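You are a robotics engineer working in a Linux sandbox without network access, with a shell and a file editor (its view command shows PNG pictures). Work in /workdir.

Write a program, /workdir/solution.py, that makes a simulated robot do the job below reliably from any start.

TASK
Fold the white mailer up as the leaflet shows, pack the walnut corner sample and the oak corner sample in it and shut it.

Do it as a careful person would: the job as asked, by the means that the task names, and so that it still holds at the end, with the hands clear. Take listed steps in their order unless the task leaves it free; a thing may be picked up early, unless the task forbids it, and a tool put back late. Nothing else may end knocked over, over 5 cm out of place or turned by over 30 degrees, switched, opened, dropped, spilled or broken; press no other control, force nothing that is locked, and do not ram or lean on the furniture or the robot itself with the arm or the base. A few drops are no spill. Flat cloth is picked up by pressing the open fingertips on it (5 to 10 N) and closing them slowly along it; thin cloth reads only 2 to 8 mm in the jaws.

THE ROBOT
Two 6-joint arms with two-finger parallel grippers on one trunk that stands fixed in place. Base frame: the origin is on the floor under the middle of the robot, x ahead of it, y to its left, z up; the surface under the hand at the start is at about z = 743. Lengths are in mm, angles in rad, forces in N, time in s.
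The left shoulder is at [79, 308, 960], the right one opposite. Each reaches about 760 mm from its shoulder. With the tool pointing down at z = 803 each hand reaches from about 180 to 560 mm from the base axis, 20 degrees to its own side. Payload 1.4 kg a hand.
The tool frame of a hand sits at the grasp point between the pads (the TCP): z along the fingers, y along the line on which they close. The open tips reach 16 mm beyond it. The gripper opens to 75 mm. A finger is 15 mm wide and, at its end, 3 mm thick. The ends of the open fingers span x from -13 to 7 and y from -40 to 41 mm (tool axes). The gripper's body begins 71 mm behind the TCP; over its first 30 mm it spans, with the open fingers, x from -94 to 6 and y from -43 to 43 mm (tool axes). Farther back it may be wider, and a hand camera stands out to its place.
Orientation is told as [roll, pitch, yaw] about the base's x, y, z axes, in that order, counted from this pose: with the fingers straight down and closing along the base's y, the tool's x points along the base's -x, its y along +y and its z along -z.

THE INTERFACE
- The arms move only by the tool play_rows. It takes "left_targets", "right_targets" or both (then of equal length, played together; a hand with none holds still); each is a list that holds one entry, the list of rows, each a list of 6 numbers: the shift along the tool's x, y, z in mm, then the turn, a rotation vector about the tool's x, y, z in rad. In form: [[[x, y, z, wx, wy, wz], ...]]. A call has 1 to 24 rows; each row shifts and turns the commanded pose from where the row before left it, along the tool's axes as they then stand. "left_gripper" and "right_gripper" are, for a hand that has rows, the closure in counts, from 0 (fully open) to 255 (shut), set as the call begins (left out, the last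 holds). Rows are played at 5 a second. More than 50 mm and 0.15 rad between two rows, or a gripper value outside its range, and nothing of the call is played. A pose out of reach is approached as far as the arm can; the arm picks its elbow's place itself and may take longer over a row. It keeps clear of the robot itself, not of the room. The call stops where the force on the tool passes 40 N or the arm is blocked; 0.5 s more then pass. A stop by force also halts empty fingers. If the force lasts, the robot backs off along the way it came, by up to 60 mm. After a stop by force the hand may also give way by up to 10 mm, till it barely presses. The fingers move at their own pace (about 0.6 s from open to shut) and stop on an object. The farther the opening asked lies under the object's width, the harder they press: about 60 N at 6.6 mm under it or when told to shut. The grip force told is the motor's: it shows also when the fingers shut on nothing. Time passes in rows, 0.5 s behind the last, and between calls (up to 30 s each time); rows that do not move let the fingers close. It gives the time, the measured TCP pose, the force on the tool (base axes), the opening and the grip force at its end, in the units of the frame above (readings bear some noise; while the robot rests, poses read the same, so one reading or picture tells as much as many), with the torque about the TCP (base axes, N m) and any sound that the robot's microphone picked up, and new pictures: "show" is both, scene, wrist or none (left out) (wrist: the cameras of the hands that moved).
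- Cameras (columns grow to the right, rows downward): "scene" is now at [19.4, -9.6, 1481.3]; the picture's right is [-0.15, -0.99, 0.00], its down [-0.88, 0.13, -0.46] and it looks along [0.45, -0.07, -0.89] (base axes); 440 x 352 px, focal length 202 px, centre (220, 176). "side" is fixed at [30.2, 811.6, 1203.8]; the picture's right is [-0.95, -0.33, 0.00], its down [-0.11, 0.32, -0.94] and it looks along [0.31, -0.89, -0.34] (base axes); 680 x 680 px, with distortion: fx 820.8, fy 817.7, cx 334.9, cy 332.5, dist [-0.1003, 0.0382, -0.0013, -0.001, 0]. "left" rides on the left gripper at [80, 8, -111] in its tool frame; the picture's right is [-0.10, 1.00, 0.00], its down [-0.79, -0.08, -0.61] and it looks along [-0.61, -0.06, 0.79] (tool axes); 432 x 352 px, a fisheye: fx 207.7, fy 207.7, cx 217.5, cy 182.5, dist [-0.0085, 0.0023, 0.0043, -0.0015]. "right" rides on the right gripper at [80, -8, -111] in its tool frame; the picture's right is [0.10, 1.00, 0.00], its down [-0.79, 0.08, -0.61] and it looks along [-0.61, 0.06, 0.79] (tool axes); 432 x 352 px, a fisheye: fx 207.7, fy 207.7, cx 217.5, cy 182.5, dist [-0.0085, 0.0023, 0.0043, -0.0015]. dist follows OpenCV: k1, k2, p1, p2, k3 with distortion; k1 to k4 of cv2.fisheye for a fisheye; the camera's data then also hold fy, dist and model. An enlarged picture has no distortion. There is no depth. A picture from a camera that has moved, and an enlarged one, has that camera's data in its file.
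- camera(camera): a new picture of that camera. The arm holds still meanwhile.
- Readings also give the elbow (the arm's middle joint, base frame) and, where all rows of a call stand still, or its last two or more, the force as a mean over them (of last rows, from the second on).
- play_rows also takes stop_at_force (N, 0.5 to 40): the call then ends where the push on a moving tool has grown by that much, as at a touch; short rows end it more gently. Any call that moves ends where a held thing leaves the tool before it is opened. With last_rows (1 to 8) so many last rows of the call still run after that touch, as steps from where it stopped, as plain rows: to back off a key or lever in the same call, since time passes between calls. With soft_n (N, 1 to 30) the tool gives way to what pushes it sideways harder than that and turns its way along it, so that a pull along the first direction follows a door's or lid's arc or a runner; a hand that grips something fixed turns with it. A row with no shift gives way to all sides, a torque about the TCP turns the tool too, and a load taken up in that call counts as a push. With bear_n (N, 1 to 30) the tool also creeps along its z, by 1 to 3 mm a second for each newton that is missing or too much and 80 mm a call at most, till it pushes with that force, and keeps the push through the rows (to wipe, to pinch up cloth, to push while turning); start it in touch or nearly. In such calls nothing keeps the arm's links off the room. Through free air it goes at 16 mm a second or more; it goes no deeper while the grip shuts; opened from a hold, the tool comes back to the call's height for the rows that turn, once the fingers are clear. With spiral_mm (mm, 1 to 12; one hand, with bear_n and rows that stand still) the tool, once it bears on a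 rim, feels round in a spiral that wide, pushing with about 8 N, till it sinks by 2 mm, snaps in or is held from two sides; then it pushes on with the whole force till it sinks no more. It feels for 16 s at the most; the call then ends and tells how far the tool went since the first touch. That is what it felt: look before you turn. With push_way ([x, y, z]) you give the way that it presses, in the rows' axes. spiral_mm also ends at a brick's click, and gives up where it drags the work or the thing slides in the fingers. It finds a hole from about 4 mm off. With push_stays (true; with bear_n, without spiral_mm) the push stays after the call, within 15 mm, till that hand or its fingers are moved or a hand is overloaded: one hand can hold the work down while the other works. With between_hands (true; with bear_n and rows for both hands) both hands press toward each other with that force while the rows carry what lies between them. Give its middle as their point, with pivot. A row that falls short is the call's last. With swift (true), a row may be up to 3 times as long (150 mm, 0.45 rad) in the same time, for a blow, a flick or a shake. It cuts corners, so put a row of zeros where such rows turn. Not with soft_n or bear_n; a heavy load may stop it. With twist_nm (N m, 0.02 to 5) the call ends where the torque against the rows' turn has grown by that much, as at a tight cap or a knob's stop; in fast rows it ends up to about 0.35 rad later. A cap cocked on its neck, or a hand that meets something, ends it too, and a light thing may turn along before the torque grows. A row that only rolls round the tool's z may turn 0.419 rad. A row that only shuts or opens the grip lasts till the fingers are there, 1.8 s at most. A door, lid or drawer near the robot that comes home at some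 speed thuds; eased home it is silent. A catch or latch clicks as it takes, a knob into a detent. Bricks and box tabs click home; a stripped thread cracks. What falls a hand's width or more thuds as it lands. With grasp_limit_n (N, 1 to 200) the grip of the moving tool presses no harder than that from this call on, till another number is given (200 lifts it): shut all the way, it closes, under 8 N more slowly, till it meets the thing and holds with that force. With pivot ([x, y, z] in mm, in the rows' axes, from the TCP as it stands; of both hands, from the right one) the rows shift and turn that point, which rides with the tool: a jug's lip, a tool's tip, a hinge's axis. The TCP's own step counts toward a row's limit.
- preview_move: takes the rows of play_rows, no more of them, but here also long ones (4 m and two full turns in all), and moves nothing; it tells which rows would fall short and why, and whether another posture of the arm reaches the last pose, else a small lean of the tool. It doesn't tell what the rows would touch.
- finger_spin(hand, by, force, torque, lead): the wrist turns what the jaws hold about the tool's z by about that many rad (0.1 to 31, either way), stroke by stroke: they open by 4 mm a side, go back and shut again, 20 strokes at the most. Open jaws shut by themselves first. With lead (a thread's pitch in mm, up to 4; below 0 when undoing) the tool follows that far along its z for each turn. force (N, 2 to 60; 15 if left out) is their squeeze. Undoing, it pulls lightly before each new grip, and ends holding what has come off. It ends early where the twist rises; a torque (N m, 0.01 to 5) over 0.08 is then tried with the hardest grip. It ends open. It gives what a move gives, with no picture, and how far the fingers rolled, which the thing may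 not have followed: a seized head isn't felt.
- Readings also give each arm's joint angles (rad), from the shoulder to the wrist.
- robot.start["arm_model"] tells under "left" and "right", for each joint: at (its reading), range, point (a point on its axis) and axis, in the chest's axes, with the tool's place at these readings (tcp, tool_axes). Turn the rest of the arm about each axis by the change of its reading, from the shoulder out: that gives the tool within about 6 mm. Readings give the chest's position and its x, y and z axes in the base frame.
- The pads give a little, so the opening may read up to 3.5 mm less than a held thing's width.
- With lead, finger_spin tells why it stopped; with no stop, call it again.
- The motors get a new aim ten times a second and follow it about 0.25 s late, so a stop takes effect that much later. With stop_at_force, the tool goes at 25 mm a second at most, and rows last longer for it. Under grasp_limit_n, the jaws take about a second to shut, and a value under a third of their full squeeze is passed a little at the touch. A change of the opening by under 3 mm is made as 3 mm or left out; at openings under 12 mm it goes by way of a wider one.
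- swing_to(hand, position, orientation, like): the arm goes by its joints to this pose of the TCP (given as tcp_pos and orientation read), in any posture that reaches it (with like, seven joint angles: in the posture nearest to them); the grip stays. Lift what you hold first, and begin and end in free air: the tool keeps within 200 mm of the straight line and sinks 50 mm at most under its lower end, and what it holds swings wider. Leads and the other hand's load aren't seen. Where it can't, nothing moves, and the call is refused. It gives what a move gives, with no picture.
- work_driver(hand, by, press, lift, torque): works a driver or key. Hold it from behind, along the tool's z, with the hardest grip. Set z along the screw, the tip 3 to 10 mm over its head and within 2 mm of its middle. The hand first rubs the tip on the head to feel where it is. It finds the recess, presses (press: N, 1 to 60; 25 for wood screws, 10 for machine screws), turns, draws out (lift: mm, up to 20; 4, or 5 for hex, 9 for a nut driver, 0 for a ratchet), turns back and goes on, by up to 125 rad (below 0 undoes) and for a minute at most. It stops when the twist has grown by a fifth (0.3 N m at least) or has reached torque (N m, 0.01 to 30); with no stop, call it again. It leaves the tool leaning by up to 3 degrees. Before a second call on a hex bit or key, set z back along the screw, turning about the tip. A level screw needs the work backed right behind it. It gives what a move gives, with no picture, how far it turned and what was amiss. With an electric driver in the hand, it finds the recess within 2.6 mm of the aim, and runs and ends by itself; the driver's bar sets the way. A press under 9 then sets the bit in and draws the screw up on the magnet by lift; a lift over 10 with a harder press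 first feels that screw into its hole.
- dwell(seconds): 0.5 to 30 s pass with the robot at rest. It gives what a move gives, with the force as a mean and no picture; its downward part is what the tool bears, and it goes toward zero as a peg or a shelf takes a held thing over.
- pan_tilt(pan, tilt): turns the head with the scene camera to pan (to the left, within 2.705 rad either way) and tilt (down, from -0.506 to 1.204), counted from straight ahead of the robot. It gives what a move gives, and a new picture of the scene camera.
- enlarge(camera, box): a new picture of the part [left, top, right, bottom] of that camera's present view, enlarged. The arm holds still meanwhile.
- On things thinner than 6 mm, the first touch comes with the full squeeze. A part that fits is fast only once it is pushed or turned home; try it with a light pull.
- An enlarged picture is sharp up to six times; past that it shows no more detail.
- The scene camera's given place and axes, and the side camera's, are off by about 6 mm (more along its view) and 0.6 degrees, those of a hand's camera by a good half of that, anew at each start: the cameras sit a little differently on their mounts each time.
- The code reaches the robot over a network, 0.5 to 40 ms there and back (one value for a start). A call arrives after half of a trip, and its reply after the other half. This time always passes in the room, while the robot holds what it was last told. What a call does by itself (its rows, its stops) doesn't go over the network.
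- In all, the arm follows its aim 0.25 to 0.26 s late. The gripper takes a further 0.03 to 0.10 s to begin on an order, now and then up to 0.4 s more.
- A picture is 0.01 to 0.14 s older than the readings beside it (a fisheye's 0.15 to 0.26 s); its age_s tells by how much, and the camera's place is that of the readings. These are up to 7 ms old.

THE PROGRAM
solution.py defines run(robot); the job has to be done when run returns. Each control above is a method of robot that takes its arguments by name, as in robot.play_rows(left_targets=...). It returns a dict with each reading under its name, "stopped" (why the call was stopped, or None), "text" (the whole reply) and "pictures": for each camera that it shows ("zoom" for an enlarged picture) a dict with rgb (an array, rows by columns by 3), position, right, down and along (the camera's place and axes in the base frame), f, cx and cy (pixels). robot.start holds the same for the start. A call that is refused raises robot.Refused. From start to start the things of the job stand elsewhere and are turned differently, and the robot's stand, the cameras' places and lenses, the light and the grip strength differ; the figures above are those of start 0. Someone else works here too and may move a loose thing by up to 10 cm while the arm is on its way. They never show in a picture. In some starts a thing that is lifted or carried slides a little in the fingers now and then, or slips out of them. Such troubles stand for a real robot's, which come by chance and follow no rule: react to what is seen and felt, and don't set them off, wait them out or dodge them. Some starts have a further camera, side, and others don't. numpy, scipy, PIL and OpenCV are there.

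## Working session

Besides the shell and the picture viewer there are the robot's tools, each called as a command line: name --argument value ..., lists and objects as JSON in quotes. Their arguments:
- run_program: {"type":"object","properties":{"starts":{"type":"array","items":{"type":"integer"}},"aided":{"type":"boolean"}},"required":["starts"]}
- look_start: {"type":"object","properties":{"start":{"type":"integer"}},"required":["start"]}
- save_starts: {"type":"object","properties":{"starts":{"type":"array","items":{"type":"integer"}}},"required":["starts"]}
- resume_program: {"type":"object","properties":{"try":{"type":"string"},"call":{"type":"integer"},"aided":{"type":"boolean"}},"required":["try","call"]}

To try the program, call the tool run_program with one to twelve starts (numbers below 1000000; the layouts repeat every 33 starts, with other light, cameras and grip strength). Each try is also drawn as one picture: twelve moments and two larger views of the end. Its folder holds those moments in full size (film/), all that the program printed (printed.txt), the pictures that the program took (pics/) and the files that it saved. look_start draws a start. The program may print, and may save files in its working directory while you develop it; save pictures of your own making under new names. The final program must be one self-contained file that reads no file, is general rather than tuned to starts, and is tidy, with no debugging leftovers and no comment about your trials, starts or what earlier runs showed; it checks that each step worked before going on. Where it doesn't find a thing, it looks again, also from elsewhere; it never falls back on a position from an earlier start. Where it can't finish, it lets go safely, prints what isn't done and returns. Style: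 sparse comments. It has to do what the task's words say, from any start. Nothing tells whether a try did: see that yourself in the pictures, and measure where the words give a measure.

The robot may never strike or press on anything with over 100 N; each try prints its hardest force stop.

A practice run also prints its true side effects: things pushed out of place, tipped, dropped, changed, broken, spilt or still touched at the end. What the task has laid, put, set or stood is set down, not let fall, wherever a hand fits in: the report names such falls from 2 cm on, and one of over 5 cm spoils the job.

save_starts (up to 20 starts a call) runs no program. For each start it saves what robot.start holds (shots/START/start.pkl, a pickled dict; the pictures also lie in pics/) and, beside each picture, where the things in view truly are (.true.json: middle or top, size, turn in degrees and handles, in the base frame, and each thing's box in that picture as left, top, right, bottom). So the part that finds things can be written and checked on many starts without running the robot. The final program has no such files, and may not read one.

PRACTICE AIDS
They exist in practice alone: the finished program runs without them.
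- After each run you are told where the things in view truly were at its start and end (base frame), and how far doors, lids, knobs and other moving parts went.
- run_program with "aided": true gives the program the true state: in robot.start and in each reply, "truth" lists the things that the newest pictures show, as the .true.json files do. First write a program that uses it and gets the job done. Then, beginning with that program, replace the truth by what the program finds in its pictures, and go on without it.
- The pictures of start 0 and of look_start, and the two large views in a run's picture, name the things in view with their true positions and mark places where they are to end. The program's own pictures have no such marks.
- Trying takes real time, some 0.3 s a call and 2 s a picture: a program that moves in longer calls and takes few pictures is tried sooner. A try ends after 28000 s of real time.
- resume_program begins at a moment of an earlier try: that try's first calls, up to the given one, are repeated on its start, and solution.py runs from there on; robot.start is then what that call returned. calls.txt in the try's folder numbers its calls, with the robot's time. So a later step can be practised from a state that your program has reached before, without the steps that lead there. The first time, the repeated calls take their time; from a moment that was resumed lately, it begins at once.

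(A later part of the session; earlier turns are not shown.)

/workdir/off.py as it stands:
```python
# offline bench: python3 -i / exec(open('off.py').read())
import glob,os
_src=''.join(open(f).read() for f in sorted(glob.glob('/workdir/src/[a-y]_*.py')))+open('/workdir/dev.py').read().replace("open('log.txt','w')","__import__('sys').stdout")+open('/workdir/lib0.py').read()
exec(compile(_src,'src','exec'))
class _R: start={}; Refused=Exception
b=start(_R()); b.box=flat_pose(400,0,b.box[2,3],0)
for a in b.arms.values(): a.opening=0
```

```bash
cd /workdir && cat src/h_carry.py src/i_job.py
```

```text
# Around the mailer: where the hands pass low over the board, and where they need room above it.
LOW_ZONES = (rectangle((-115, -380), (110, 380)), rectangle((150, 0), (280, 305)))
HIGH_ZONE = rectangle((-130, -430), (120, 430))
FAR_LEFT = np.array([(265, 365, 0), (225, 410, 0)])
MIDDLE = vec(70, 0, 0)
CORNERS = np.concatenate([panel[3] for panel in PANELS.values()])


def shoulder_distance(hand, place):
    return np.linalg.norm(place[..., :2] - (60, 300 * SIDE[hand]), axis=-1)


def grasp(heading, lean, along=9., skew=0.):
    """A tool pose in a sample's frame, with the jaws across one of its two legs."""
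    R = tool_axes(heading + skew, lean, heading + skew + 180)
    place = vec(along, -27.5, 0) if heading % 180 == 0 else vec(-27.5, along, 0)
    return frame(R, place + 6 * np.sin(rad(lean)) * EZ - R @ TIP)


def slot(heading):
    """A sample's place in the tray; the one that is turned half round from it completes a frame."""
    return flat_pose(2, 19.5 if heading % 360 >= 180 else -19.5, HALF, heading)


class Carrier(Folder):
    """Carries the samples and slides the flat blank."""

    def ease(self, hand, T, things=None):
        """How well the hand can stand at T and come down to it."""
        ease = min(25, *(200 * self.arms[hand].joints_for(shifted(T, z * EZ))[1] - 6 for z in (0, 50)))
        if things is None or ease < 0:
            return ease
        return min(ease, 10 + self.clearance(hand, T, 60).min()) - np.sqrt(self.crowding(hand, [shifted(T, 4 * EZ)], 60, things))

    def things_beside(self, index):
        pose = self.samples.pop(index)
        things = cKDTree(self.obstacles())
        self.samples.insert(index, pose)
        return things

    def grasps(self, index):
        """The ways to take a sample: ease, hand, the grasp to close with and the grasp that results."""
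        pose, things, ways = self.samples[index], self.things_beside(index), []
        for hand, heading, lean, along, skew in itertools.product(SIDE, range(0, 360, 90), (5, 30, 45), (9, 27), (0, 20, -20)):
            ease = self.ease(hand, pose @ grasp(heading, lean, along, skew), things)
            if ease > -12:
                ways.append((ease - lean / 10 - along / 3 - abs(skew) / 2, hand, grasp(heading, lean, along, skew), grasp(heading, lean, along)))
        return sorted(ways, key=lambda way: -way[0])

    def pick(self, hand, index, G):
        """Returns False if the sample no longer lies where it was seen."""
        arm, expected = self.arms[hand], self.samples[index]
        arm.point = TIP
        self.reach(hand, shifted(expected @ G, 50 * EZ), 110, 62, 4)
        pose = self.sample_near(self.hand_view(hand), arm.camera, expected, 30)
        if pose is None or apart(pose, expected) > 25:
            return False
        del self.samples[index]
        self.move({hand: [shifted(pose @ G, 28 * EZ), shifted(pose @ G, 2 * EZ)]}, 50)
        self.move({}, pushes={hand: -4 * EZ})
        self.grip({hand: 0}, grasp_limit_n=200)
        LOG('picked', arm.opening, apply(inverse(pose) @ arm.pose, TIP), apart(pose, expected))
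        self.check_hold(hand)
        self.carrying = True
        self.move({}, pushes={hand: NO_PUSH})
        return True

    def check_hold(self, hand):
        if not 11 < self.arms[hand].opening < 28:
            raise Trouble('the sample is not in the jaws')

    def set_down(self, hand, T):
        self.settle(hand, within=2)
        self.check_hold(hand)
        self.move({hand: T}, 30)
        self.move({}, pushes={hand: -5 * EZ})
        self.carrying = False
        self.grip({hand: 38})
        self.move({hand: shifted(T, 35 * EZ)}, 40, {hand: NO_PUSH})

    def shift_sample(self, index, goals):
        """Lays a sample at one of the first goals that a hand can bring it to; False if there is none."""
        pose, things, options = self.samples[index], self.things_beside(index), []
        for first, hand, closing, held in self.grasps(index)[:8]:
            within_reach = (goal for goal in goals if shoulder_distance(hand, goal[:3, 3]) < 590 and self.ease(hand, goal @ held) > 15)
            for rank, goal in enumerate(itertools.islice(within_reach, 0, 120, 4)):
                second, turning = self.ease(hand, goal @ held, things), abs(heading_of(inverse(pose) @ goal))
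                if second > 0:
                    options.append((first + second - rank / 5 - turning / 30, hand, closing, held, goal))
        if not options:
            return False
        _, hand, closing, held, goal = max(options, key=lambda option: option[0])
        goal = shifted(goal, (self.ground(goal) - goal[2, 3]) * EZ)
        LOG('shift', hand, pose[:2, 3], goal[:2, 3], _)
        if self.pick(hand, index, closing):
            self.travel(hand, shifted(goal @ held, 10 * EZ), self.table + (100 if self.angles['front'] > 20 else 42), speed=150)
            self.set_down(hand, goal @ held)
            self.samples.insert(index, goal)
        self.lift_off(hand)
        self.rest(hand)
        return True

    def free_places(self, index, kept_clear):
        """Poses for a sample on the board and outside the mask, the near and roomy ones first."""
        plan, other = self.plan, self.plan.filled([apply(self.samples[1 - index], SAMPLE_OUTLINE)])
        room = np.min([plan.distance(kept_clear) - 8, -self.off_board - 3, self.off_stand - 35, plan.distance(other) - 30], 0)
        spots, places = plan.places[::3, ::3][room[::3, ::3] > 0], []
        for heading in range(0, 360, 30):
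            least = plan.read(room, spots[:, None] + apply(flat_pose(0, 0, 0, heading), SAMPLE_TOP)[:, :2]).min(1)
            cost = np.linalg.norm(spots - self.samples[index][:2, 3], axis=1) - 4 * np.minimum(least, 20)
            places += [(c, flat_pose(*spot, self.table, heading)) for c, spot in zip(cost[least > 0], spots[least > 0])]
        return [pose for _, pose in sorted(places, key=lambda place: place[0])]

    def in_the_way(self, kept_clear):
        distance = self.plan.distance(kept_clear)
        return [i for i, pose in enumerate(self.samples) if self.plan.read(distance, apply(pose, SAMPLE_OUTLINE)).min() < -5]

    def park(self, kept_clear):
        index = min(self.in_the_way(kept_clear), key=lambda i: self.samples[i][1, 3])
        if self.shift_sample(index, self.free_places(index, kept_clear)):
            return
        middle = vec(410, 0.3 * self.box[1, 3], self.table)
        if np.linalg.norm(self.samples[index][:3, 3] - middle) > 40:
            moved = self.shift_sample(index, [flat_pose(*middle, heading) for heading in range(0, 360, 8)])
        else:
            nook = self.plan.distance(self.plan.filled([apply(self.samples[1 - index], SAMPLE_OUTLINE)])) < 0
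            moved = self.shift_sample(1 - index, self.free_places(1 - index, kept_clear | nook)[::-1])
        if not moved:
            raise Trouble('there is no place for a sample')

    def in_tray(self, pose):
        corners = apply(inverse(self.box) @ pose, SAMPLE_OUTLINE)
        return corners[:, 0].min() > -55 and corners[:, 0].max() < 68 and np.abs(corners[:, 1]).max() < 90

    def pack(self):
        """Lays one sample into the tray, or first turns it so that it can be taken the right way."""
        outside = [i for i in (0, 1) if not self.in_tray(self.samples[i])]

        def best_hand(index, heading):
            return max((self.ease(hand, self.samples[index] @ grasp(-heading, 30)), hand) for hand in SIDE)

        def merit(index, heading):
            if len(outside) == 2:
                return min(best_hand(index, heading)[0], 8) + 0.1 * max(-20, best_hand(1 - index, heading + 180)[0])
            other = apply(inverse(self.box) @ self.samples[1 - index], SAMPLE_TOP)
            return min(20, cKDTree(other).query(apply(slot(heading), SAMPLE_TOP))[0].min())

        index, heading = max(itertools.product(outside, range(0, 360, 90)), key=lambda choice: merit(*choice))
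        (ease, hand), G = best_hand(index, heading), grasp(-heading, 30)
        LOG('pack', index, heading, hand, ease)
        if ease < 3:
            goals = self.free_places(index, self.plan.filled([apply(self.box, rectangle((-150, -200), (150, 200)))]))[::3]
            if not self.shift_sample(index, [T for T in goals[:300] if self.ease('left' if T[1, 3] > 0 else 'right', T @ G) > 20]):
                raise Trouble('a sample is out of reach')
        elif self.pick(hand, index, G):
            T = self.box @ slot(heading) @ G
            inward = self.way((-8, -0.9 * slot(heading)[1, 3], 0))
            self.travel(hand, shifted(T, inward + 88 * EZ), self.table + 100, speed=150)
            self.settle(hand, within=3)
            self.check_hold(hand)
            self.move({hand: [shifted(T, inward + 45 * EZ), shifted(T, 30 * EZ)]}, 50)
            self.set_down(hand, T)
            self.samples.insert(index, self.box @ slot(heading))
            self.move({hand: [shifted(T, inward + 50 * EZ), shifted(T, inward + 90 * EZ)]}, 80)
        self.rest(hand)

    def awkwardness(self, pose):
        """How ill a place of the blank suits the arms, the board and what stands on it."""
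        (x, y), plan = pose[:2, 3], self.plan
        heading = heading_of(pose) - 3 - 0.05 * y
        borne = apply(pose, [(-75, 110, 0), (-75, -110, 0), (-25, 250, 0), (-25, -250, 0), (-110, 55, 0),
                             (300, 80, 0), (300, -80, 0)])
        overhang = max(0, *plan.read(self.off_board, borne))
        crowded = max(0, 18 - plan.read(self.off_stand, apply(pose, RIM)).min(), -self.off_stand[plan.filled([apply(pose, HIGH_ZONE)]) > 0].min())
        beyond = max(0, 15 - plan.read(self.off_fence, apply(pose, FAR_LEFT)).min())
        return ((x - 388) / 25) ** 2 + (y / 70) ** 2 + (heading / 3.5) ** 2 + (overhang / 6) ** 2 + (crowded / 5) ** 2 + (beyond / 10) ** 2

    def work_place(self):
        def pose(x):
            return flat_pose(x[0], x[1], self.box[2, 3], x[2])
        steps = np.array([(20., 0, 0), (0, 40, 2), (0, 0, 3)])
        return min((pose(climb(lambda x: -self.awkwardness(pose(x)), (380, y, 3), steps)) for y in (-60, 30, 120)), key=self.awkwardness)

    def route(self, goal):
        """Poses of the blank on its way to the goal, clear of the stand."""
        routes = []
        for aside in itertools.product((0, -30, -60), (0, 40, 80, 120)):
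            pivot = apply(goal, MIDDLE) + vec(*aside, 0)
            turning = [shifted(T, pivot - apply(T, MIDDLE)) for T in (self.box, goal)]
            for stations in ([self.box, goal], [self.box, *turning, goal]):
                poses = [blend(A, B, t, MIDDLE) for A, B in zip(stations, stations[1:]) for t in
                         np.linspace(0, 1, 2 + int(np.abs(apply(A, CORNERS) - apply(B, CORNERS)).max() / 15))[1:]]
                near = max(0, 12 - min(self.plan.read(self.off_stand, apply(T, RIM)).min() for T in poses))
                routes.append((len(poses) + 5 * near, [self.box] + poses))
        return min(routes, key=lambda route: route[0])[1]

    def peg(self, hand, pose, corner, off=0.):
        """The shut fingers in one of the blank's four hollow corners."""
        place = apply(pose, corner * (72, 176, 0))
        heading = deg(np.arctan2(place[1] - 300 * SIDE[hand], place[0] - 60))
        lean = np.interp(shoulder_distance(hand, place), (420, 640), (0, 38))
        roll = np.interp(place[0], (230, 310), (1, 0)) * (np.copysign(90, heading) - heading)
        R = tool_axes(heading + roll, lean, heading + 180)
        size = np.abs((pose[:3, :3].T @ R)[:, :2]) @ (7.5, 2.5)
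        return frame(R, apply(pose, corner * (vec(64, 168.5, 0) + size + off) - HALF * EZ) + 6 * np.sin(rad(lean)) * EZ - R @ TIP)

    def slide(self, route):
        """Two fingers in opposite corners take the blank along as far as they reach."""
        clockwise, options = heading_of(inverse(route[0]) @ route[-1]) < 0, []
        for x, y in itertools.product((1, -1), repeat=2):
            corners, count = {'left': vec(x, y, 0), 'right': vec(-x, -y, 0)}, 0
            for pose in route:
                pegs = {hand: self.peg(hand, pose, corners[hand]) for hand in SIDE}
                if (min(self.room(hand, T, 0) for hand, T in pegs.items()) < -12 or
                        gap(*(self.arms[hand].balls(T, 0) for hand, T in pegs.items())) < 35):
                    break
                count += 1
            options.append((count * (1 + 0.5 * ((x * y < 0) == clockwise)), count, corners))
        _, count, corners = max(options, key=lambda option: option[0])
        LOG('slide', count, len(route), corners['left'])
        if count < 2:
            raise Trouble('the mailer is out of reach')

        def pegs(pose, off=0., up=0.):
            return {hand: shifted(self.peg(hand, pose, corners[hand], off), up * EZ) for hand in SIDE}

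        for hand, T in pegs(route[0], 13, 14).items():
            self.arms[hand].point = TIP
            self.reach(hand, T, 70, 0, 2.5)
        self.move(pegs(route[0], 13), 25)
        stations = [pegs(route[0], 13)] + [pegs(pose) for pose in route[:count]] + [pegs(route[count - 1], 8)]
        paths = {hand: [station[hand] for station in stations] for hand in SIDE}
        pushes = {hand: [2.5 * unit(apply(B, TIP) - apply(A, TIP) + 1e-3) - 5 * EZ for A, B in zip(path, path[1:])]
                  for hand, path in paths.items()}
        self.move({}, pushes={hand: pushes[hand][0] for hand in SIDE})
        self.move({hand: path[1:] for hand, path in paths.items()}, 45, pushes)
        LOG('slid', *[apply(self.arms[h].pose, TIP) - apply(self.arms[h].goal, TIP) for h in SIDE])
        self.box = route[count - 1]
        self.move(pegs(self.box, 8, 50), 80, dict.fromkeys(SIDE, NO_PUSH))
        self.rest()


class Job(Carrier):
    """The folds in the leaflet's order, each looked at and repeated till it has worked."""

    def until(self, what, done, act, tries=4, look=None):
        for _ in range(tries):
            if done():
                return
            STAGE(self, what)
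            try:
                act()
            except Trouble as trouble:
                LOG('TROUBLE', trouble, [f'{f.name}:{f.lineno}' for f in traceback.extract_tb(trouble.__traceback__)[1:]])
                self.withdraw()
            (look or self.look)()
        if not done():
            raise Trouble(f'could not {what}')

    def withdraw(self):
        self.carrying = False
        for hand in SIDE:
            self.lift_off(hand)
        self.rest()

    def tune_arms(self):
        for hand in SIDE:
            if not (self.calibrate(hand) or self.find_blank() or self.calibrate(hand)):
                raise Trouble(f'the {hand} hand\'s camera does not show the mailer')

    def set_up(self):
        pose, share = match_blank(self.overview(), self.head, self.table)
        self.middle_y = pose[1, 3] if share > 0.5 else 0.
        self.rest()
        self.find_blank()
        self.survey()
        self.tune_arms()
        self.find_samples()
        self.arrange()

    def arrange(self):
        goal = self.work_place()
        LOG('goal', goal[:2, 3], heading_of(goal), self.awkwardness(goal), self.awkwardness(self.box))

        def well_placed():
            return np.sqrt(self.awkwardness(self.box)) < np.sqrt(self.awkwardness(goal)) + 0.8

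        in_place = well_placed()
        route = [self.box] if in_place else self.route(goal)
        kept_clear = self.plan.filled([apply(route[-1], zone) for zone in LOW_ZONES])
        kept_clear |= self.plan.distance(np.max([self.blank_cover(pose) for pose in route], 0)) < 15
        self.until('put the samples aside', lambda: not self.in_the_way(kept_clear), lambda: self.park(kept_clear), 8, self.find_samples)
        if not in_place:
            self.until('slide the mailer within reach', well_placed, lambda: self.slide(self.route(goal)), 8, self.find_blank)
            self.tune_arms()

    def look_inside(self):
        self.look()
        self.find_samples()

    def fill(self):
        self.rest()
        self.look_inside()
        self.until('pack the samples', lambda: all(map(self.in_tray, self.samples)), self.pack, 9, self.look_inside)

    def bend(self, hand):
        return self.angles[hand + ' top'] + self.angles[hand + ' inner']

    def loosen_side(self, hand):
        self.pry_side(hand)
        self.angles.update({hand + ' top': 3, hand + ' inner': 18})
        self.rest(hand)

    def loosen_front(self):
        self.pry_front()
        self.angles['front'] = 10
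        self.move({'left': shifted(self.arms['left'].goal, self.way((0, 40, 20)))}, 100)

    def raise_front(self):
        self.press('right', (30, -50), tool_axes(100, 45, -100), 110, 22)
        self.look()
        self.fold_front()
        self.angles['front'] = 80
        self.lift_off('right')

    def raise_back(self):
        if self.slip_under_lid() or DRY:
            self.angles['back'] = 14
            self.look()
            self.fold_back()
            self.angles['back'] = 78
            self.lift_off('right')

    def turn_ears(self, hand):
        self.stand_by(hand)
        self.hold_base(OTHER[hand])
        self.look()
        for wall in ('back', 'front'):
            if self.angles[f'{hand} {wall} ear'] < 60:
                self.fold_ear(hand, wall)
                self.angles[f'{hand} {wall} ear'] = 75

    def lift_side(self, hand):
        self.arms[hand].point = TIP
        self.reach(hand, self.side_pose(hand, 255, 5, 62), 90, 0, 2)
        self.look()
        self.raise_side(hand, 0)
        self.angles.update({hand + ' outer': 90, hand + ' front ear': 90, hand + ' back ear': 90})

    def lock_left(self):
        self.stand_by('left')
        self.hold_base('right')
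        self.lift_side('left')
        self.move({'left': [self.behind_side('left', t) for t in (70, 50, 35)]}, 60, {'left': NO_PUSH})
        self.angles['left outer'] = 40
        self.lift_off('right', (0, 0, 110))
        self.look()
        self.clamp_ears('right')
        self.angles.update(front=90, back=90)
        self.look()
        self.raise_side('left', 35)
        self.roll_side('left')
        self.angles.update({'left outer': 90, 'left top': 90, 'left inner': 90})
        self.squeeze_side('left')
        self.locked['left'] = self.click_side('left') or DRY
        self.move({}, pushes={'right': -5 * EZ})
        self.lift_off('right', (0, 0, 40))
        self.lift_off('left', (0, 0, 15))

    def lock_right(self):
        self.press('left', (-10, 101, 65), tool_axes(90, 35, 90), 80, 20)
        self.spread_ears('right')
        self.lift_off('right')
        self.lift_off('left', (0, 0, 20))
        self.angles.update({'right front ear': 88, 'right back ear': 88})
        self.look()
        self.press('left', (-5, 55), across(EY, 14, 8, -1), 95, 24)
        self.lift_side('right')
        self.look()
        self.roll_side('right')
        self.angles.update({'right top': 90, 'right inner': 90})
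        self.squeeze_side('right')
        self.stand_by('left')
        self.locked['right'] = self.click_side('right') or DRY
        self.lift_off('right')

    def turn_wing(self, hand):
        other = OTHER[hand]
        self.stand_by(hand)
        self.back_lid(other)
        self.fold_wing(hand)
        self.free_flap(hand, hand + ' wing')
        self.angles[hand + ' wing'] = 90
        self.lift_off(other, (-10, 0, 85))
        self.stand_by(other)

    def fold_up(self):
        angles = self.angles
        self.locked = dict.fromkeys(SIDE, False)
        for hand in ('right', 'left'):
            self.until(f'loosen the {hand} side', lambda: self.bend(hand) > 12, lambda: self.loosen_side(hand))
        self.until('loosen the front wall', lambda: angles['front'] > 7, self.loosen_front)
        self.until('raise the front wall', lambda: angles['front'] > 68, self.raise_front)
        self.until('raise the back wall', lambda: angles['back'] > 66, self.raise_back)
        for hand in SIDE:
            self.until(f'turn the {hand} ears in', lambda: min(angles[hand + ' front ear'], angles[hand + ' back ear']) > 60,
                       lambda: self.turn_ears(hand))
        self.until('lock the left side', lambda: self.locked['left'], self.lock_left, 1)
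        self.until('lock the right side', lambda: self.locked['right'], self.lock_right, 1)
        for hand in ('right', 'left'):
            self.until(f'fold the {hand} wing', lambda: angles[hand + ' wing'] > 83, lambda: self.turn_wing(hand))

    def close_lid(self):
        self.fold_tuck('left')
        self.take_over('right')
        self.shut_lid('right')
        self.angles.update(lid=90, tuck=90)
        self.lift_off('right', (0, 0, 70))
        self.rest()

    def shut(self):
        self.until('shut the lid', lambda: self.angles['lid'] > 86, self.close_lid, 1)
```

```bash
cd /workdir && cat src/f_cell.py lib0.py dev.py t4.py
```

```text
ROUND = np.array([unit(vec(*v)) for v in itertools.product((-1, 0, 1), repeat=3) if any(v)])
SAMPLE_TOP = np.array([(x, y, 20.) for x in range(-40, 41, 8) for y in range(-40, 41, 8) if min(x, y) < -15])


def rectangle(low, high):
    return np.array([(low[0], low[1], 0), (high[0], low[1], 0), (high[0], high[1], 0), (low[0], high[1], 0)], float)


def apart(a, b):
    return np.linalg.norm(apply(a, SAMPLE_OUTLINE) - apply(b, SAMPLE_OUTLINE), axis=1).max()


class Bench(Hands):
    """The arms together with what the cameras have found."""

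    def __init__(self, robot):
        super().__init__(robot)
        self.scene = robot.start['pictures']['scene']
        self.head_error = np.eye(4)
        self.whites = {}
        self.box = None
        self.angles = {name: 0. for name in PANELS if name != 'base'}
        self.plan = Plan()
        self.off_board = self.off_stand = self.off_fence = None
        self.fixtures = np.zeros((1, 3))
        self.samples = []
        self.middle_y = 0.

    @property
    def head(self):
        return camera_frame(self.scene) @ self.head_error

    def balanced(self, camera, pic):
        white = self.whites.setdefault(camera, white_of(pic['rgb']))
        return {**pic, 'rgb': np.float32(pic['rgb'] * (WHITE / white))}

    def overview(self):
        self.scene = self.balanced('scene', self.robot.camera(camera='scene')['pictures']['scene'])
        return self.scene

    def close_up(self, points, margin=8):
        uv = to_pixels(self.scene, apply(inverse(self.head), points))
        h, w = self.scene['rgb'].shape[:2]
        middle = (uv.min(0) + uv.max(0)) / 2
        size = vec(w, h) * np.clip(((np.ptp(uv, axis=0) + 2 * margin) / (w, h)).max(), 1 / 6, 1)
        corner = np.clip(middle - size / 2, 0, vec(w, h) - size)
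        reply = self.robot.enlarge(camera='scene', box=[int(round(v)) for v in (*corner, *(corner + size))])
        return self.balanced('scene', reply['pictures']['zoom'])

    def hand_view(self, hand):
        arm = self.arms[hand]
        pic = self.send({hand: [arm.command] * 3}, show='wrist')['pictures'][hand]
        if arm.mount is None:
            arm.mount = inverse(arm.raw) @ camera_frame(pic)
        return self.balanced(hand, pic)

    def hidden(self, pic, margin=8):
        """What the robot covers in a picture of the head camera."""
        mask, view = np.zeros(pic['rgb'].shape[:2], np.uint8), inverse(self.head)
        slab = np.array(list(itertools.product((0, SLAB[1][0]), (SLAB[0][1], SLAB[1][1]), (SLAB[1][2],), (0,))))
        for part in [slab] + [part for arm in self.arms.values() for part in arm.parts()]:
            points = apply(view, part[:, :3])[:, None] + (part[:, 3] + margin)[:, None, None] * ROUND
            cv2.fillConvexPoly(mask, cv2.convexHull(np.int32(np.round(to_pixels(pic, points.reshape(-1, 3))))), 1)
        return mask > 0

    def rest_pose(self, hand):
        s, off = SIDE[hand], self.middle_y * SIDE[hand]
        return frame(tool_axes(25 * s, 12, 180 + 25 * s), (np.interp(off, (-80, 120), (260, 235)), s * np.interp(off, (-80, 120), (385, 530)), 985))

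    def rest(self, *hands):
        for hand in hands or SIDE:
            if span(self.arms[hand].goal, self.rest_pose(hand)) > 5:
                self.arms[hand].point = TIP
                self.travel(hand, self.rest_pose(hand))

    def obstacles(self):
        things = [self.fixtures] + [apply(pose, SAMPLE_TOP) for pose in self.samples]
        if self.box is not None:
            frames = panel_frames(self.box, self.angles)
            things += [apply(frames[name], FACES[name]) for name in PANELS]
        return np.concatenate(things)

    def turn_head(self, pan):
        self.take(self.robot.pan_tilt(pan=pan, tilt=1.05))
        self.robot.dwell(seconds=0.5)

    def find_blank(self):
        """Finds the flat blank with the head camera; this also levels that camera and gives the board's height."""
        for pan in (0., 0.3, -0.3):
            self.turn_head(pan)
            pose, share = match_blank(self.overview(), self.head, self.table)
            if share < 0.5:
                continue
            view, good = fit_rim([self.close_up(apply(pose, RIM))], inverse(self.head) @ pose, (16, 10, 5, 3))
            if good < 120:
                continue
            pose = self.head @ view
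            parts = (RIM[:, 0] > 125, (RIM[:, 0] < 125) & (RIM[:, 1] > 0), (RIM[:, 0] < 125) & (RIM[:, 1] < 0))
            view, good = fit_rim([self.close_up(apply(pose, RIM[part]), 4) for part in parts], view, (5, 3, 3))
            pose = self.head @ view
            self.box = flat_pose(*pose[:3, 3], heading_of(pose))
            self.head_error = inverse(camera_frame(self.scene)) @ self.box @ inverse(view)
            self.table = self.box[2, 3] - HALF
            LOG('blank', self.box[:3, 3], heading_of(self.box), share, good)
            return
        raise Trouble('the flat mailer was not found')

    def blank_cover(self, pose):
        return self.plan.filled([apply(pose, panel[3]) for panel in PANELS.values()])

    def survey(self):
        """Finds the board, and the leaflet's stand that leans back on it."""
        plan, pic, blank = self.plan, self.scene, self.blank_cover(self.box)
        seen = plan.laid(~self.hidden(pic, 15), pic, self.head, self.table) > 0.9
        green = seen & (plan.laid(greenness(cv2.GaussianBlur(pic['rgb'], (0, 0), 1)), pic, self.head, self.table) > 0.09)
        green = cv2.morphologyEx(np.uint8(green), cv2.MORPH_OPEN, np.ones((5, 5)))
        labels = cv2.connectedComponents(cv2.dilate(green | blank, np.ones((7, 7))))[1]
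        board = (labels == np.median(labels[blank > 0])) & (green > 0)
        rim = plan.places[board & (plan.distance(board) > -6) & (plan.distance(~seen | blank) > 15)]
        turns = [turn(EZ * rad(a))[:2, :2] for a in range(-45, 45)]
        R = max(turns, key=lambda R: sum(np.sum(np.bincount(np.int32(v / 7 + 300)) ** 2) for v in (rim @ R).T))
        places = plan.places[board] @ R
        half = np.ptp(places, axis=0) / 2
        pose = flat_pose(*R @ (places.min(0) + half), self.table, heading_of(R))
        self.off_board = plan.distance(plan.filled([apply(pose, rectangle(-half, half))]))
        rest = seen & (green == 0) & (self.off_board < -15) & (plan.distance(blank) > 15)
        rest &= plan.laid(woodness(pic['rgb']), pic, self.head, self.table) < 0.12
        stand = plan.places[cv2.morphologyEx(np.uint8(rest), cv2.MORPH_OPEN, cv2.getStructuringElement(cv2.MORPH_ELLIPSE, (11, 11))) > 0]
        fence = [(half[0] + 40, y, z) for y in np.arange(-half[1], half[1], 15) for z in range(0, 400, 15)]
        fence += [(half[0] - 175 + x, s * (half[1] + 70), z) for x in range(5, 175, 15) for z in range(0, 2 * x, 15) for s in (1, -1)]
        self.off_fence = plan.distance(plan.filled([apply(pose, rectangle((half[0] - 175, s * (half[1] + 70)), (900, s * 1500))) for s in (1, -1)]))
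        outlines = []
        if len(stand):
            stand = apply(inverse(pose), np.c_[stand, np.full(len(stand), self.table)])
            ends = np.r_[stand[:, 1], np.sign(stand[:, 1].mean()) * half[1]]
            low, high = (np.percentile(stand[:, 0], 0.5) - 3, ends.min()), (half[0], ends.max())
            fence += [(low[0] + z / 2, y, z) for y in np.arange(high[1], low[1], -10) for z in range(0, 280, 10)]
            outlines = [apply(pose, rectangle(low, high))]
        self.off_stand, self.fixtures = plan.distance(plan.filled(outlines)), apply(pose, fence)

    def find_samples(self):
        """Finds both samples with the head camera, and with the hands' cameras where the arms hide them."""
        found = []
        for hand, shift in ((None, 0), ('right', 0), ('left', 0), ('right', 100), ('left', 100), (None, 0)):
            if shift:
                self.travel(hand, shifted(self.rest_pose(hand), (shift, -shift * SIDE[hand], -30)))
            pic = self.hand_view(hand) if hand else self.overview()
            camera = self.arms[hand].camera if hand else self.head
            evidence = self.plan.laid(wood_evidence(pic['rgb']), pic, camera, self.table + 12)
            evidence[self.off_board > 0] = -0.5
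            for pose, score in self.plan.match(evidence, [SAMPLE_OUTLINE], 15, 15, self.table, 3):
                if score > 0.35 and len(found) < 2 and all(apart(pose, other) > 40 for other in found):
                    pose = self.sample_near(pic if hand else self.close_up(apply(pose, 1.8 * SAMPLE_OUTLINE)), camera, pose, 20)
                    if pose is not None and all(apart(pose, other) > 40 for other in found):
                        found.append(pose)
            self.samples = found
            if len(found) == 2:
                return
        raise Trouble('a sample was not found')

    def sample_near(self, pic, camera, pose, radius):
        plan, z = Plan(apply(pose, SAMPLE_OUTLINE.mean(0)), (radius + 72, radius + 72), 3.), pose[2, 3]
        evidence = plan.laid(wood_evidence(pic['rgb']), pic, camera, z + 12)
        pose, score = plan.match(evidence, [SAMPLE_OUTLINE], 12, 10, z)[0]
        pose[2, 3] = self.ground(pose)
        pose, share = fit_sample(pic, camera, pose)
        LOG('sample', pose[:3, 3], heading_of(pose), score, share)
        return pose if score > 0.5 and share > 0.65 else None

    def ground(self, sample_pose):
        frames, middle = panel_frames(self.box, self.angles), apply(inverse(self.box), sample_pose[None, :3, 3])
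        on_card = any(frames[name][2, 2] > 0.99 and inside(panel[3], middle)[0] for name, panel in PANELS.items())
        return self.table + 2 * HALF * on_card

    def calibration_poses(self, hand):
        s = SIDE[hand]
        middle = apply(self.box, (40, 0, 0))
        middle[0] = np.clip(middle[0], 350, 430)
        way = deg(np.arctan2(middle[1] - 300 * s, middle[0] - 60))
        for dx, dy, z, roll, lean, toward in (
                (0, 120, 130, 0, 0, 0), (20, 140, 70, 85, 25, 90), (40, 40, 90, 70, 30, -90),
                (0, -60, 70, 60, 35, 180), (60, -20, 130, 0, 25, 180), (-40, -40, 70, 0, 0, 0),
                (-50, 20, 80, -60, 30, -90), (20, 0, 110, -85, 35, 150), (-20, 110, 70, -70, 10, 0),
                (50, 90, 80, -10, 30, 110)):
            T = frame(tool_axes(way + s * roll, lean, way + s * toward), middle + vec(dx, s * dy, z))
            if self.arms[hand].joints_for(T)[1] > 0.05:
                yield T

    def calibrate(self, hand):
        arm, views = self.arms[hand], []
        for T in list(self.calibration_poses(hand)):
            self.travel(hand, T, opening=0)
            pic = self.hand_view(hand)
            view, good = fit_rim([pic], inverse(arm.camera) @ self.box, (30, 25, 15, 8, 4, 3)[2 * bool(views):])
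            if good > 60:
                views.append((arm.links, self.box @ inverse(view)))
                if len(views) in (1, 3):
                    arm.calibrate(views)
        misses = arm.calibrate(views) if views else np.zeros(0)
        LOG('cal', hand, misses, arm.errors)
        self.rest(hand)
        return (misses < 3).sum() >= 6


import sys
L,R='left','right'
def tip(b,h): a=b.arms[h]; return apply(inverse(b.box)@a.pose,a.point),b.box[:3,:3].T@a.force
def TRACK(b):
    b.overview(); T=Spy.truth; m=T['white mailer']; n=m['n']; A,B=[vec(0,0)],[m['centre'][:2]]
    for k,t in T.items():
        if k in NAMES and t['n']>=n-1: b.angles[NAMES[k]]=t['now']
    F=panel_frames(np.eye(4),b.angles)
    for k,p in (('front wall',(-66.5,0)),('back wall',(66.5,0)),('left outer wall',(0,108.2)),('right outer wall',(0,-108.2)),('lid',(129.5,0)),('left wall top',(0,171.4)),('right wall top',(0,-171.4))):
        if k in T and T[k]['n']==n: A.append(apply(F[NAMES[k]],(*p,0))[:2]); B.append(T[k]['pivot'][:2])
    A,B=np.array(A),np.array(B)
    x=least_squares(lambda x:np.r_[(apply(flat_pose(x[0],x[1],0,x[2]),np.c_[A,0*A[:,0]])[:,:2]-B).ravel(),x[2]-m['yaw']-90],[*m['centre'][:2],m['yaw']+90]).x
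    T=flat_pose(x[0],x[1],0,x[2])
    if not hasattr(b,'t0'): b.t0=b.box@inverse(T)
    b.box=b.t0@T
def why(b,h,T,op=0):
    B=b.arms[h].balls(T,op); j,m=b.arms[h].joints_for(T)
    return '%4.0f %4.0f %4.0f'%(200*m,min(99,(slab_distance(B[:,:3])-B[:,3]).min()),min(99,(B[:,2]-B[:,3]).min()-b.table))
def cloud(op):
    P=[]
    for l in np.arange(0,80,5.):
        th=np.interp(l,(0,30,75),(2.3,7.5,28)); x0=np.interp(l,(0,55),(-7,-57))
        P+=[(x,s*(op/2+y),16-l,0 if l<38 else 1) for x in np.linspace(x0,6,2+int(l/10)) for y in (0,th) for s in (1,-1)]
    P+=[(x,y,z,2) for x in np.linspace(-94,6,12) for y in np.linspace(-43,43,10) for z in (-71,-86)]
    P+=[(-44+31*np.cos(a),31*np.sin(a),z,3) for a in np.arange(0,6.28,.3) for z in np.arange(-95,-200,-10)]
    P+=[(x,0,-115,4) for x in range(-10,80,6)]+[(87+x,y,-115+z,4) for x in (-14,0,14) for y in (-22,-11,0,11,22) for z in (-14,0,14)]
    P=np.array(P,float); return P[:,:3],P[:,3].astype(int)
def card_distance(F,name,pts):
    q=apply(inverse(F[name]),pts); O=PANELS[name][3]; a=O[:,:2]; d=np.roll(a,-1,0)-a
    t=np.clip(((q[:,None,:2]-a)*d).sum(2)/(d*d).sum(1),0,1); e=np.linalg.norm(q[:,None,:2]-a-t[...,None]*d,axis=2).min(1)
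    return np.hypot(np.where(inside(O,q),0,e),q[:,2])-HALF
def touch(b,h,T,op=0,box=None,lim=8,**ang):
    F=panel_frames(b.box if box is None else box,{**b.angles,**{k.replace('_',' '):v for k,v in ang.items()}}); P,k=cloud(op); P=apply(T,P); out=[]
    B=b.arms[h].balls(T,op)[-7:]
    for n in PANELS:
        d=card_distance(F,n,P)
        out+=[f"{w}/{n}:{d[k==i].min():.0f}" for i,w in enumerate(('tip','fing','palm','neck','cam')) if d[k==i].min()<lim]
        d=(card_distance(F,n,B[:,:3])-B[:,3]).min()
        if d<lim: out.append(f'arm/{n}:{d:.0f}')
    return ' '.join(out).replace('left ','L').replace('right ','R')
def start(robot,ck='006_start22/ck_cal.pkl'):
    b=RESUME(Spy(robot),Job,ck)
    if ck.startswith('006'):
        for a in b.arms.values(): a.way,a.friction=np.zeros(6),np.array([STICTION,STICTION])
    b.__dict__.setdefault('carrying',False)
    b.angles={**{k:0. for k in PANELS if k!="base"},**b.angles}
    return b
def _look(b,label=''):
    if DRY: return
    prior=(b.box.copy(),dict(b.angles)); n0=Spy.n; F=panel_frames(b.box,b.angles)
    pic=b.close_up(np.concatenate([apply(F[k],p[3]) for k,p in PANELS.items()]),6); TRACK(b)
    fresh={NAMES[k]:t['now'] for k,t in Spy.truth.items() if k in NAMES and t['n']>n0}
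    b.angles.update({**prior[1],**fresh}); m=Spy.truth['white mailer']
    pickle.dump(dict(pic={**pic,'rgb':np.uint8(np.clip(pic['rgb'],0,255))},head=b.head,prior=prior,box=b.box,fresh=fresh,tilt=m['tilt'],stage=getattr(b,'stage',''),
        parts=[p for a in b.arms.values() for p in a.parts()],samples=b.samples,fixtures=b.fixtures.astype('f2')[::3]),open(f'look_{Spy.n:04d}.pkl','wb'))
    D=inverse(prior[0])@b.box; short=lambda k:k.replace('left ','L').replace('right ','R').replace('front ear','fe').replace('back ear','be')
    LOG('look',f"moved({D[0,3]:.0f},{D[1,3]:.0f},{heading_of(D):.0f}) t{m['tilt']}",*[f'{short(k)}={v:.0f}' for k,v in fresh.items() if abs(v-prior[1][k])>2.5]); CHECK(b,Spy.n)
Folder.look=_look
def SEE(b,h,label,at=(0,0,30)):
    if not DRY: LOG(label,tip(b,h)[0],'to',apply(inverse(b.box)@b.arms[h].goal,b.arms[h].point),'op',b.arms[h].opening,' '.join(x for x in ANG(b,at).split() if '=' not in x or not ONLY or x.split('=')[0] in ONLY))
def HIT(b,h,T,op,label,lim=3,**ang):
    if DRY:
        s=touch(b,h,T,op,lim=lim,**ang).replace(' ear','ear')
        s=' '.join(x for x in s.split() if not x.startswith('tip') or int(x.split(':')[1])<-1)
        if s: print('   hit',label,s)
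def clear(b,h,T,op,states,skip=('base',),tipl=0):
    P,k=cloud(op); P=apply(T,P[P[:,2]<=16-tipl]); B=b.arms[h].balls(T,op)[-7:]; best=(99,'')
    for st in states:
        F=panel_frames(b.box,{**b.angles,**st})
        for n in PANELS:
            if n not in skip: best=min(best,(min(card_distance(F,n,P).min(),(card_distance(F,n,B[:,:3])-B[:,3]).min()),n))
    return best
ONLY=[]
def ZOOM(b,h,p,r,label):
    if DRY: return
    from PIL import Image, ImageDraw
    pic=b.hand_view(h); u,v=to_pixels(pic,apply(inverse(b.arms[h].camera)@b.box,p)); u=np.clip(u,r,432-r); v=np.clip(v,.8*r,352-.8*r)
    q=b.robot.enlarge(camera=h,box=[int(u-r),int(v-.8*r),int(u+r),int(v+.8*r)])['pictures']['zoom']
    im=Image.fromarray(q['rgb']).resize((480,384),Image.LANCZOS); ImageDraw.Draw(im).text((3,3),f'{Spy.n} {label}',fill=(255,255,0),font_size=16,stroke_width=1,stroke_fill=(0,0,0))
    im.save(f'snap_{Spy.n:04d}.jpg',quality=88)
def cam_pose(b,h,target,Rm,dist):
    a=b.arms[h]; M=nudge(a.mount,a.errors[12:]); return b.at(target,Rm,M[:3,3]+dist*M[:3,2])
def RECT(b,h,p,half,label):
    if DRY: return
    from PIL import Image, ImageDraw
    pic=b.hand_view(h); V=inverse(b.arms[h].camera)@b.box; u,v=to_pixels(pic,apply(V,p)); r=max(36,1.3*half*207/apply(V,p)[2]); v=min(v,352-.8*r)
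    q=b.robot.enlarge(camera=h,box=[int(u-r),int(v-.8*r),int(u+r),int(v+.8*r)])['pictures']['zoom']
    k=240/half; J,I=np.meshgrid(np.arange(480)-240,np.arange(384)-192); P=np.stack([p[0]+J/k,p[1]-I/k,p[2]+0*I],-1)
    uv=to_pixels(q,apply(inverse(camera_frame(q))@camera_frame(pic)@V,P.reshape(-1,3))).reshape(384,480,2).astype('f')
    im=Image.fromarray(cv2.remap(q['rgb'],uv,None,cv2.INTER_CUBIC)); d=ImageDraw.Draw(im)
    for y in range(int(p[1]-half),int(p[1]+half)):
        i=192-(y-p[1])*k; d.line((0,i,20 if y%2 else 40,i),fill=(255,0,0))
        if y%2==0: d.text((42,i-6),str(y),fill=(255,0,0))
    im.save(f'snap_{Spy.n:04d}.jpg',quality=92)
def SIDES(b,h,t):
    if DRY: return
    s=ANG(b,(0,100*SIDE[h],50)); Z=b.box[:3,:3].T@b.arms[h].pose[:3,2]
    LOG(t,b.arms[h].force.round(),b.where(h),'lean %.0f'%deg(np.arctan2(-SIDE[h]*Z[1],-Z[2])),b.arms[h].opening,*[Spy.truth.get(h+' '+k,{}).get('now') for k in('outer wall','wall top','inner wall')],s[:14])
LAGS=[]
_send=Hands.send
def _spy_send(b,poses,*a,**k):
    r=_send(b,poses,*a,**k)
    if not DRY:
        st=[f.name for f in traceback.extract_stack()[-5:-1]]
        for h in poses: A=b.arms[h]; LAGS.append((Spy.n,h,st,A.aim.copy(),A.way.copy(),A.lag.copy(),A.push.copy(),A.lead.copy(),A.joints.copy()))
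        pickle.dump(LAGS,open('lags.pkl','wb'))
    return r
Hands.send=_spy_send
def STAGE(b,what): b.stage=what; LOG('STAGE',what)
def RELAXED(b,h,T,P):
    w=deg(turn_vector((inverse(T)@P)[:3,:3]))
    if np.linalg.norm(w)>6 and getattr(RELAXED,'n',0)<Spy.n-5: RELAXED.n=Spy.n; LOG('RELAXED',h,w.round(),[f.name for f in traceback.extract_stack()[-6:-2]])
def full(robot,steps='set_up look fold_up fill shut',ck=None):
    b=start(robot,ck) if ck else Job(Spy(robot))
    try:
        for f in steps.split(): getattr(b,f)()
        LOG('DONE')
    except Trouble as e: LOG('GAVE UP',e)
    except Exception: LOG('CRASH',traceback.format_exc()[-900:])
import pickle, traceback
np.set_printoptions(suppress=True,precision=1,linewidth=200)
_LOGF=open('log.txt','w')
def LOG(*a):
    print(f'[{Spy.n}]',*[round(float(x),2) if isinstance(x,(float,np.floating)) else x for x in a],file=_LOGF,flush=True)
class Spy:
    n=0; truth={}; shots=[]
    def __init__(s,robot): s._r=robot; s.start=robot.start; s.Refused=robot.Refused; s.note(robot.start)
    def note(s,r):
        for t in r.get('truth') or []: Spy.truth[t['name'].replace('white mailer ','')]=dict(t,n=Spy.n)
    def __getattr__(s,k):
        f=getattr(s._r,k)
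        def g(**a):
            Spy.n+=1; r=f(**a); s.note(r)
            if r.get('stopped'): LOG('STOPPED',r['stopped'][:70],r['left_force'],r['right_force'])
            if k=='play_rows':
                for l in r['text'].split('\n'):
                    if not l.startswith(('time','left_','right_','chest','head','stops so far','stopped in','left joints','right joints')) and l.strip(): LOG('TEXT',l[:220])
            return r
        return g
def CHECK(b,name):
    d={k:v for k,v in b.__dict__.items() if k!='robot'}
    pickle.dump((Spy.n,d),open(f'ck_{name}.pkl','wb')); LOG('CHECKPOINT',name)
def RESUME(robot,cls,path):
    n,d=pickle.load(open('/workdir/runs/'+path,'rb')); b=cls.__new__(cls); b.__dict__.update(d); b.robot=robot; Spy.n=n; b.plan=Plan()
    for k,v in dict(samples=[],fixtures=np.zeros((1,3)),whites={},middle_y=0).items(): b.__dict__.setdefault(k,v)
    for h,a in list(b.arms.items()):
        x=Arm.__new__(Arm); x.__dict__.update(a); b.arms[h]=x
    return b
def CHECK(b,name):
    d={k:v for k,v in b.__dict__.items() if k not in('robot','plan')}; d['scene']={**b.scene,'rgb':np.zeros((352,440,0))}; d['arms']={h:a.__dict__ for h,a in b.arms.items()}
    pickle.dump((Spy.n,d),open(f'ck_{name}.pkl','wb'))
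    if isinstance(name,str): LOG('CHECKPOINT',name)
def SNAP(b,label,cam='side',at=(20,0,50),half=210):
    from PIL import Image, ImageDraw
    n0=Spy.n
    if cam=='side':
        if not hasattr(b,'side'): b.side=b.robot.start['pictures'].get('side')
        c=b.side
        if c is None: cam='scene'
    if cam=='side':
        d=apply(b.box,at)-c['position']; z=d@c['along']; u=c['cx']+c['f']*(d@c['right'])/z; v=c['cy']+c['f']*(d@c['down'])/z; r=half*c['f']/z
        u=np.clip(u,r,680-r); v=np.clip(v,.8*r,680-.8*r)
        p=b.robot.enlarge(camera='side',box=[int(u-r),int(v-.8*r),int(u+r),int(v+.8*r)])['pictures']['zoom']
    elif cam=='scene': p=b.close_up(apply(b.box,np.array(at)+np.array([[-.7,-1,0],[.7,1,0]])*half*.8),0)
    elif half<100:
        pic=b.robot.camera(camera=cam)['pictures'][cam] if not hasattr(b,'w'+cam) else getattr(b,'w'+cam); setattr(b,'w'+cam,pic)
        u,v=to_pixels(pic,apply(inverse(b.arms[cam].mount),b.arms[cam].point)); r=half*1.4; u=np.clip(u,r,432-r); v=np.clip(v,.8*r,352-.8*r)
        p=b.robot.enlarge(camera=cam,box=[int(u-r),int(v-.8*r),int(u+r),int(v+.8*r)])['pictures']['zoom']
    else: p=b.robot.camera(camera=cam)['pictures'][cam]
    im=Image.fromarray(p['rgb']).resize((480,384),Image.LANCZOS); ImageDraw.Draw(im).text((3,3),f'{Spy.n} {label}',fill=(255,255,0),font_size=16,stroke_width=1,stroke_fill=(0,0,0))
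    im.save(f'snap_{Spy.n:04d}.jpg',quality=88); CHECK(b,Spy.n)
    T={k:t for k,t in Spy.truth.items() if t['n']>n0}
    short=lambda k:k.replace('left ','L').replace('right ','R').replace(' wall','').replace('wall ','').replace('front ear','fe').replace('back ear','be').replace('lid wing','wing').replace(' flap','')
    m=T.get('white mailer')
    LOG('SNAP',label) if label[0].isdigit() else LOG('SNAP',label,*([m['centre'],m['yaw']+90,'tilt',m['tilt']] if m else []),' '.join(f"{short(k)}={t['now']:.0f}" for k,t in sorted(T.items()) if 'now' in t and abs(t['now'])>.5))
def TIPS(b,h): a=b.arms[h]; I=inverse(b.box); return apply(I@a.pose,TIP),apply(I@a.goal,TIP),I[:3,:3]@a.force
def ANG(b,at=(0,0,20)):
    n0=Spy.n; b.close_up(apply(b.box,np.array(at)+np.array([[-.7,-1,0],[.7,1,0]])*60),0)
    T={k:t for k,t in Spy.truth.items() if t['n']>n0}
    short=lambda k:k.replace('left ','L').replace('right ','R').replace(' wall','').replace('wall ','').replace('front ear','fe').replace('back ear','be').replace('lid wing','wing').replace(' flap','')
    m=T.get('white mailer')
    return (f"({m['centre'][0]:.0f},{m['centre'][1]:.0f},{m['yaw']+90:.0f}) t{m['tilt']} " if m else '')+' '.join(f"{short(k)}={t['now']:.0f}" for k,t in sorted(T.items()) if 'now' in t and abs(t['now'])>.5)
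NAMES={'front wall':'front','back wall':'back','lid':'lid','tuck flap':'tuck'}
for _s in SIDE: NAMES.update({f'{_s} {a}':f'{_s} {c}' for a,c in [('front ear','front ear'),('back ear','back ear'),('outer wall','outer'),('wall top','top'),('inner wall','inner'),('lid wing','wing')]})
def TRUE(b,at=(0,0,20)):
    s=ANG(b,at)
    for k,t in Spy.truth.items():
        if k in NAMES: b.angles[NAMES[k]]=t['now']
    return s
DRY=False
import os,sys,copy,multiprocessing as mp,io,time
os.environ['OMP_NUM_THREADS']='1'
exec(open('off.py').read())
from PIL import Image
DRY=True; cv2.setNumThreads(0)
rows=pickle.load(open('lay.pkl','rb'))
def _send(s,poses,openings=None,**k):
    for h,P in poses.items(): a=s.arms[h]; a.command=P[-1]; a.joints=a.links=a.aim.copy()
    for h,o in (openings or {}).items(): s.arms[h].opening=o if o!=35 else 60
    return {'left_grasp_force':0,'right_grasp_force':0,'text':'','stopped':None}
Hands.send=_send; Hands.settle=Job.check_hold=Job.find_samples=Job.find_blank=Job.tune_arms=Job.hand_view=lambda *a,**k:None
Job.sample_near=lambda s,p,c,pose,r:pose; Arm.camera=None
def one(k):
    global LOG
    out=[]; LOG=lambda *a:out.append(' '.join(str(np.round(x).astype(int) if isinstance(x,(np.ndarray,float,np.floating)) else x) for x in a)) if a[0] not in('STAGE','picked','slid') else None
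    st=pickle.load(open(f'shots/{k}/start.pkl','rb')); T=rows[k]
    class Rb: start=st; camera=lambda s,camera:st
    c=Job(Rb()); m=T['white mailer']; c.box=flat_pose(*m['centre'],m['yaw']+90); c.table=m['centre'][2]-1.5; b0=c.box
    P=lambda t:flat_pose(*t['centre'][:2],c.table,t['yaw']+90)
    B=P(T['packing work board']) if 'packing work board' in T else c.box@flat_pose(115,-100,-1.5,0) if k!=21 else flat_pose(600,200,c.table,35)
    # synthetic overview with the arms at rest
    c.middle_y=c.box[1,3]; c.rest(); pic=dict(c.overview()); pic.update(right=(0,-1,0),down=(-np.sin(1.05),0,-np.cos(1.05)),along=(np.cos(1.05),0,-np.sin(1.05))); c.scene=pic; im=np.zeros((352,440,3),'f')+(120,90,60); V=inverse(c.head)
    def poly(p,col): cv2.fillPoly(im,[np.int32(16*to_pixels(pic,apply(V,p)))],col,shift=4)
    poly(apply(B,rectangle((-262,-522),(262,522))),(58,88,72)); poly(apply(B,[(72,-95,0),(72,-515,0),(207,-515,265),(207,-95,265)]),(170,170,170))
    for p in PANELS.values(): poly(apply(c.box,p[3]),(200,200,200))
    pic['rgb']=np.float32(im); c.survey()
    c.samples=[flat_pose(*T[n+' corner sample']['centre'][:2],c.table,T[n+' corner sample']['yaw']) for n in('walnut','oak')]; s0=list(c.samples); t=time.time()
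    try:
        c.arrange(); s1=list(c.samples)
        c.angles.update({n:90 for n in c.angles if n not in('lid','tuck')}); c.fill()
    except Trouble as e: out.append('FAIL '+str(e)); s1=list(c.samples)
    im=np.full(c.plan.shape+(3,),255,'uint8'); im[c.off_board<0]=(190,230,190); im[c.off_stand<0]=(120,120,255)
    im[c.plan.filled([apply(c.box,z) for z in LOW_ZONES])>0]//=np.uint8([1,1,2]); im[c.blank_cover(c.box)>0]=170; im[np.abs(c.plan.distance(c.blank_cover(b0))+2)<4]=0
    im[c.plan.filled([apply(s,SAMPLE_OUTLINE) for s in s0])>0]=(255,160,160); im[c.plan.filled([apply(s,SAMPLE_OUTLINE) for s in s1])>0]=(200,0,0)
    im=im[::-1,::-1][35:-25,50:-30].copy(); cv2.putText(im,str(k),(2,14),0,.5,(0,0,0))
    return f'{k} {time.time()-t:.0f}s '+'; '.join(out).replace('left','L').replace('right','R'),im
K=eval(sys.argv[1])
with mp.Pool() as pool: res=pool.map(one,K,1)
for r in res: print(re.sub(r' +',' ',r[0])[:420])
ims=[r[1] for r in res]; ims+=[0*ims[0]]*(-len(ims)%6)
Image.fromarray(np.vstack([np.hstack(ims[i:i+6]) for i in range(0,len(ims),6)])).save('m.png')
```

```bash
cd /workdir && timeout 500 python3 t4.py "[4,27,7,0,1,2]"
```

```text
4 5s goal [390 110] 8 2 25; shift L [695 169] [410 -22] 31; shift R [410 -22] [ 225 -380] 32; slide 23 23 [1 1 0]; RELAXED R [-7 1 1] ['<lambda>', 'slide', 'reach', 'travel']; pack 0 90 R 16; pack 1 270 R -75; shift R [ 309 -437] [ 315 -440] 45; pack 1 270 R 25
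27 5s goal [365 160] 12 6 161; shift L [670 195] [410 -12] 30; shift R [410 -12] [ 345 -455] 34; slide 19 19 [1 1 0]; pack 0 270 R 25; pack 1 90 R 25
7 5s goal [358 0] 4 2 389; shift L [641 115] [410 -46] 32; shift R [410 -46] [ 240 -470] 35; slide 13 13 [-1 1 0]; pack 0 180 R 25; RELAXED R [ 2 34 1] ['pack', 'pick', 'reach', 'travel']; pack 1 0 R 25
0 6s goal [380 -15] 2 0 16; shift R [ 503 -417] [ 465 -470] 46; shift L [552 163] [570 340] 43; slide 8 8 [-1 1 0]; pack 0 180 L 25; pack 1 0 R 25
1 5s goal [385 90] 8 2 9; shift R [ 506 -196] [ 540 -320] 46; shift L [482 456] [510 490] 45; slide 4 4 [-1 1 0]; pack 0 180 L 25; pack 1 0 R 25
2 4s goal [418 -20] 1 2 12; shift R [ 422 -443] [ 450 -470] 46; shift R [643 77] [ 300 -485] 32; slide 12 12 [1 1 0]; pack 0 90 R 25; pack 1 270 R 25
```

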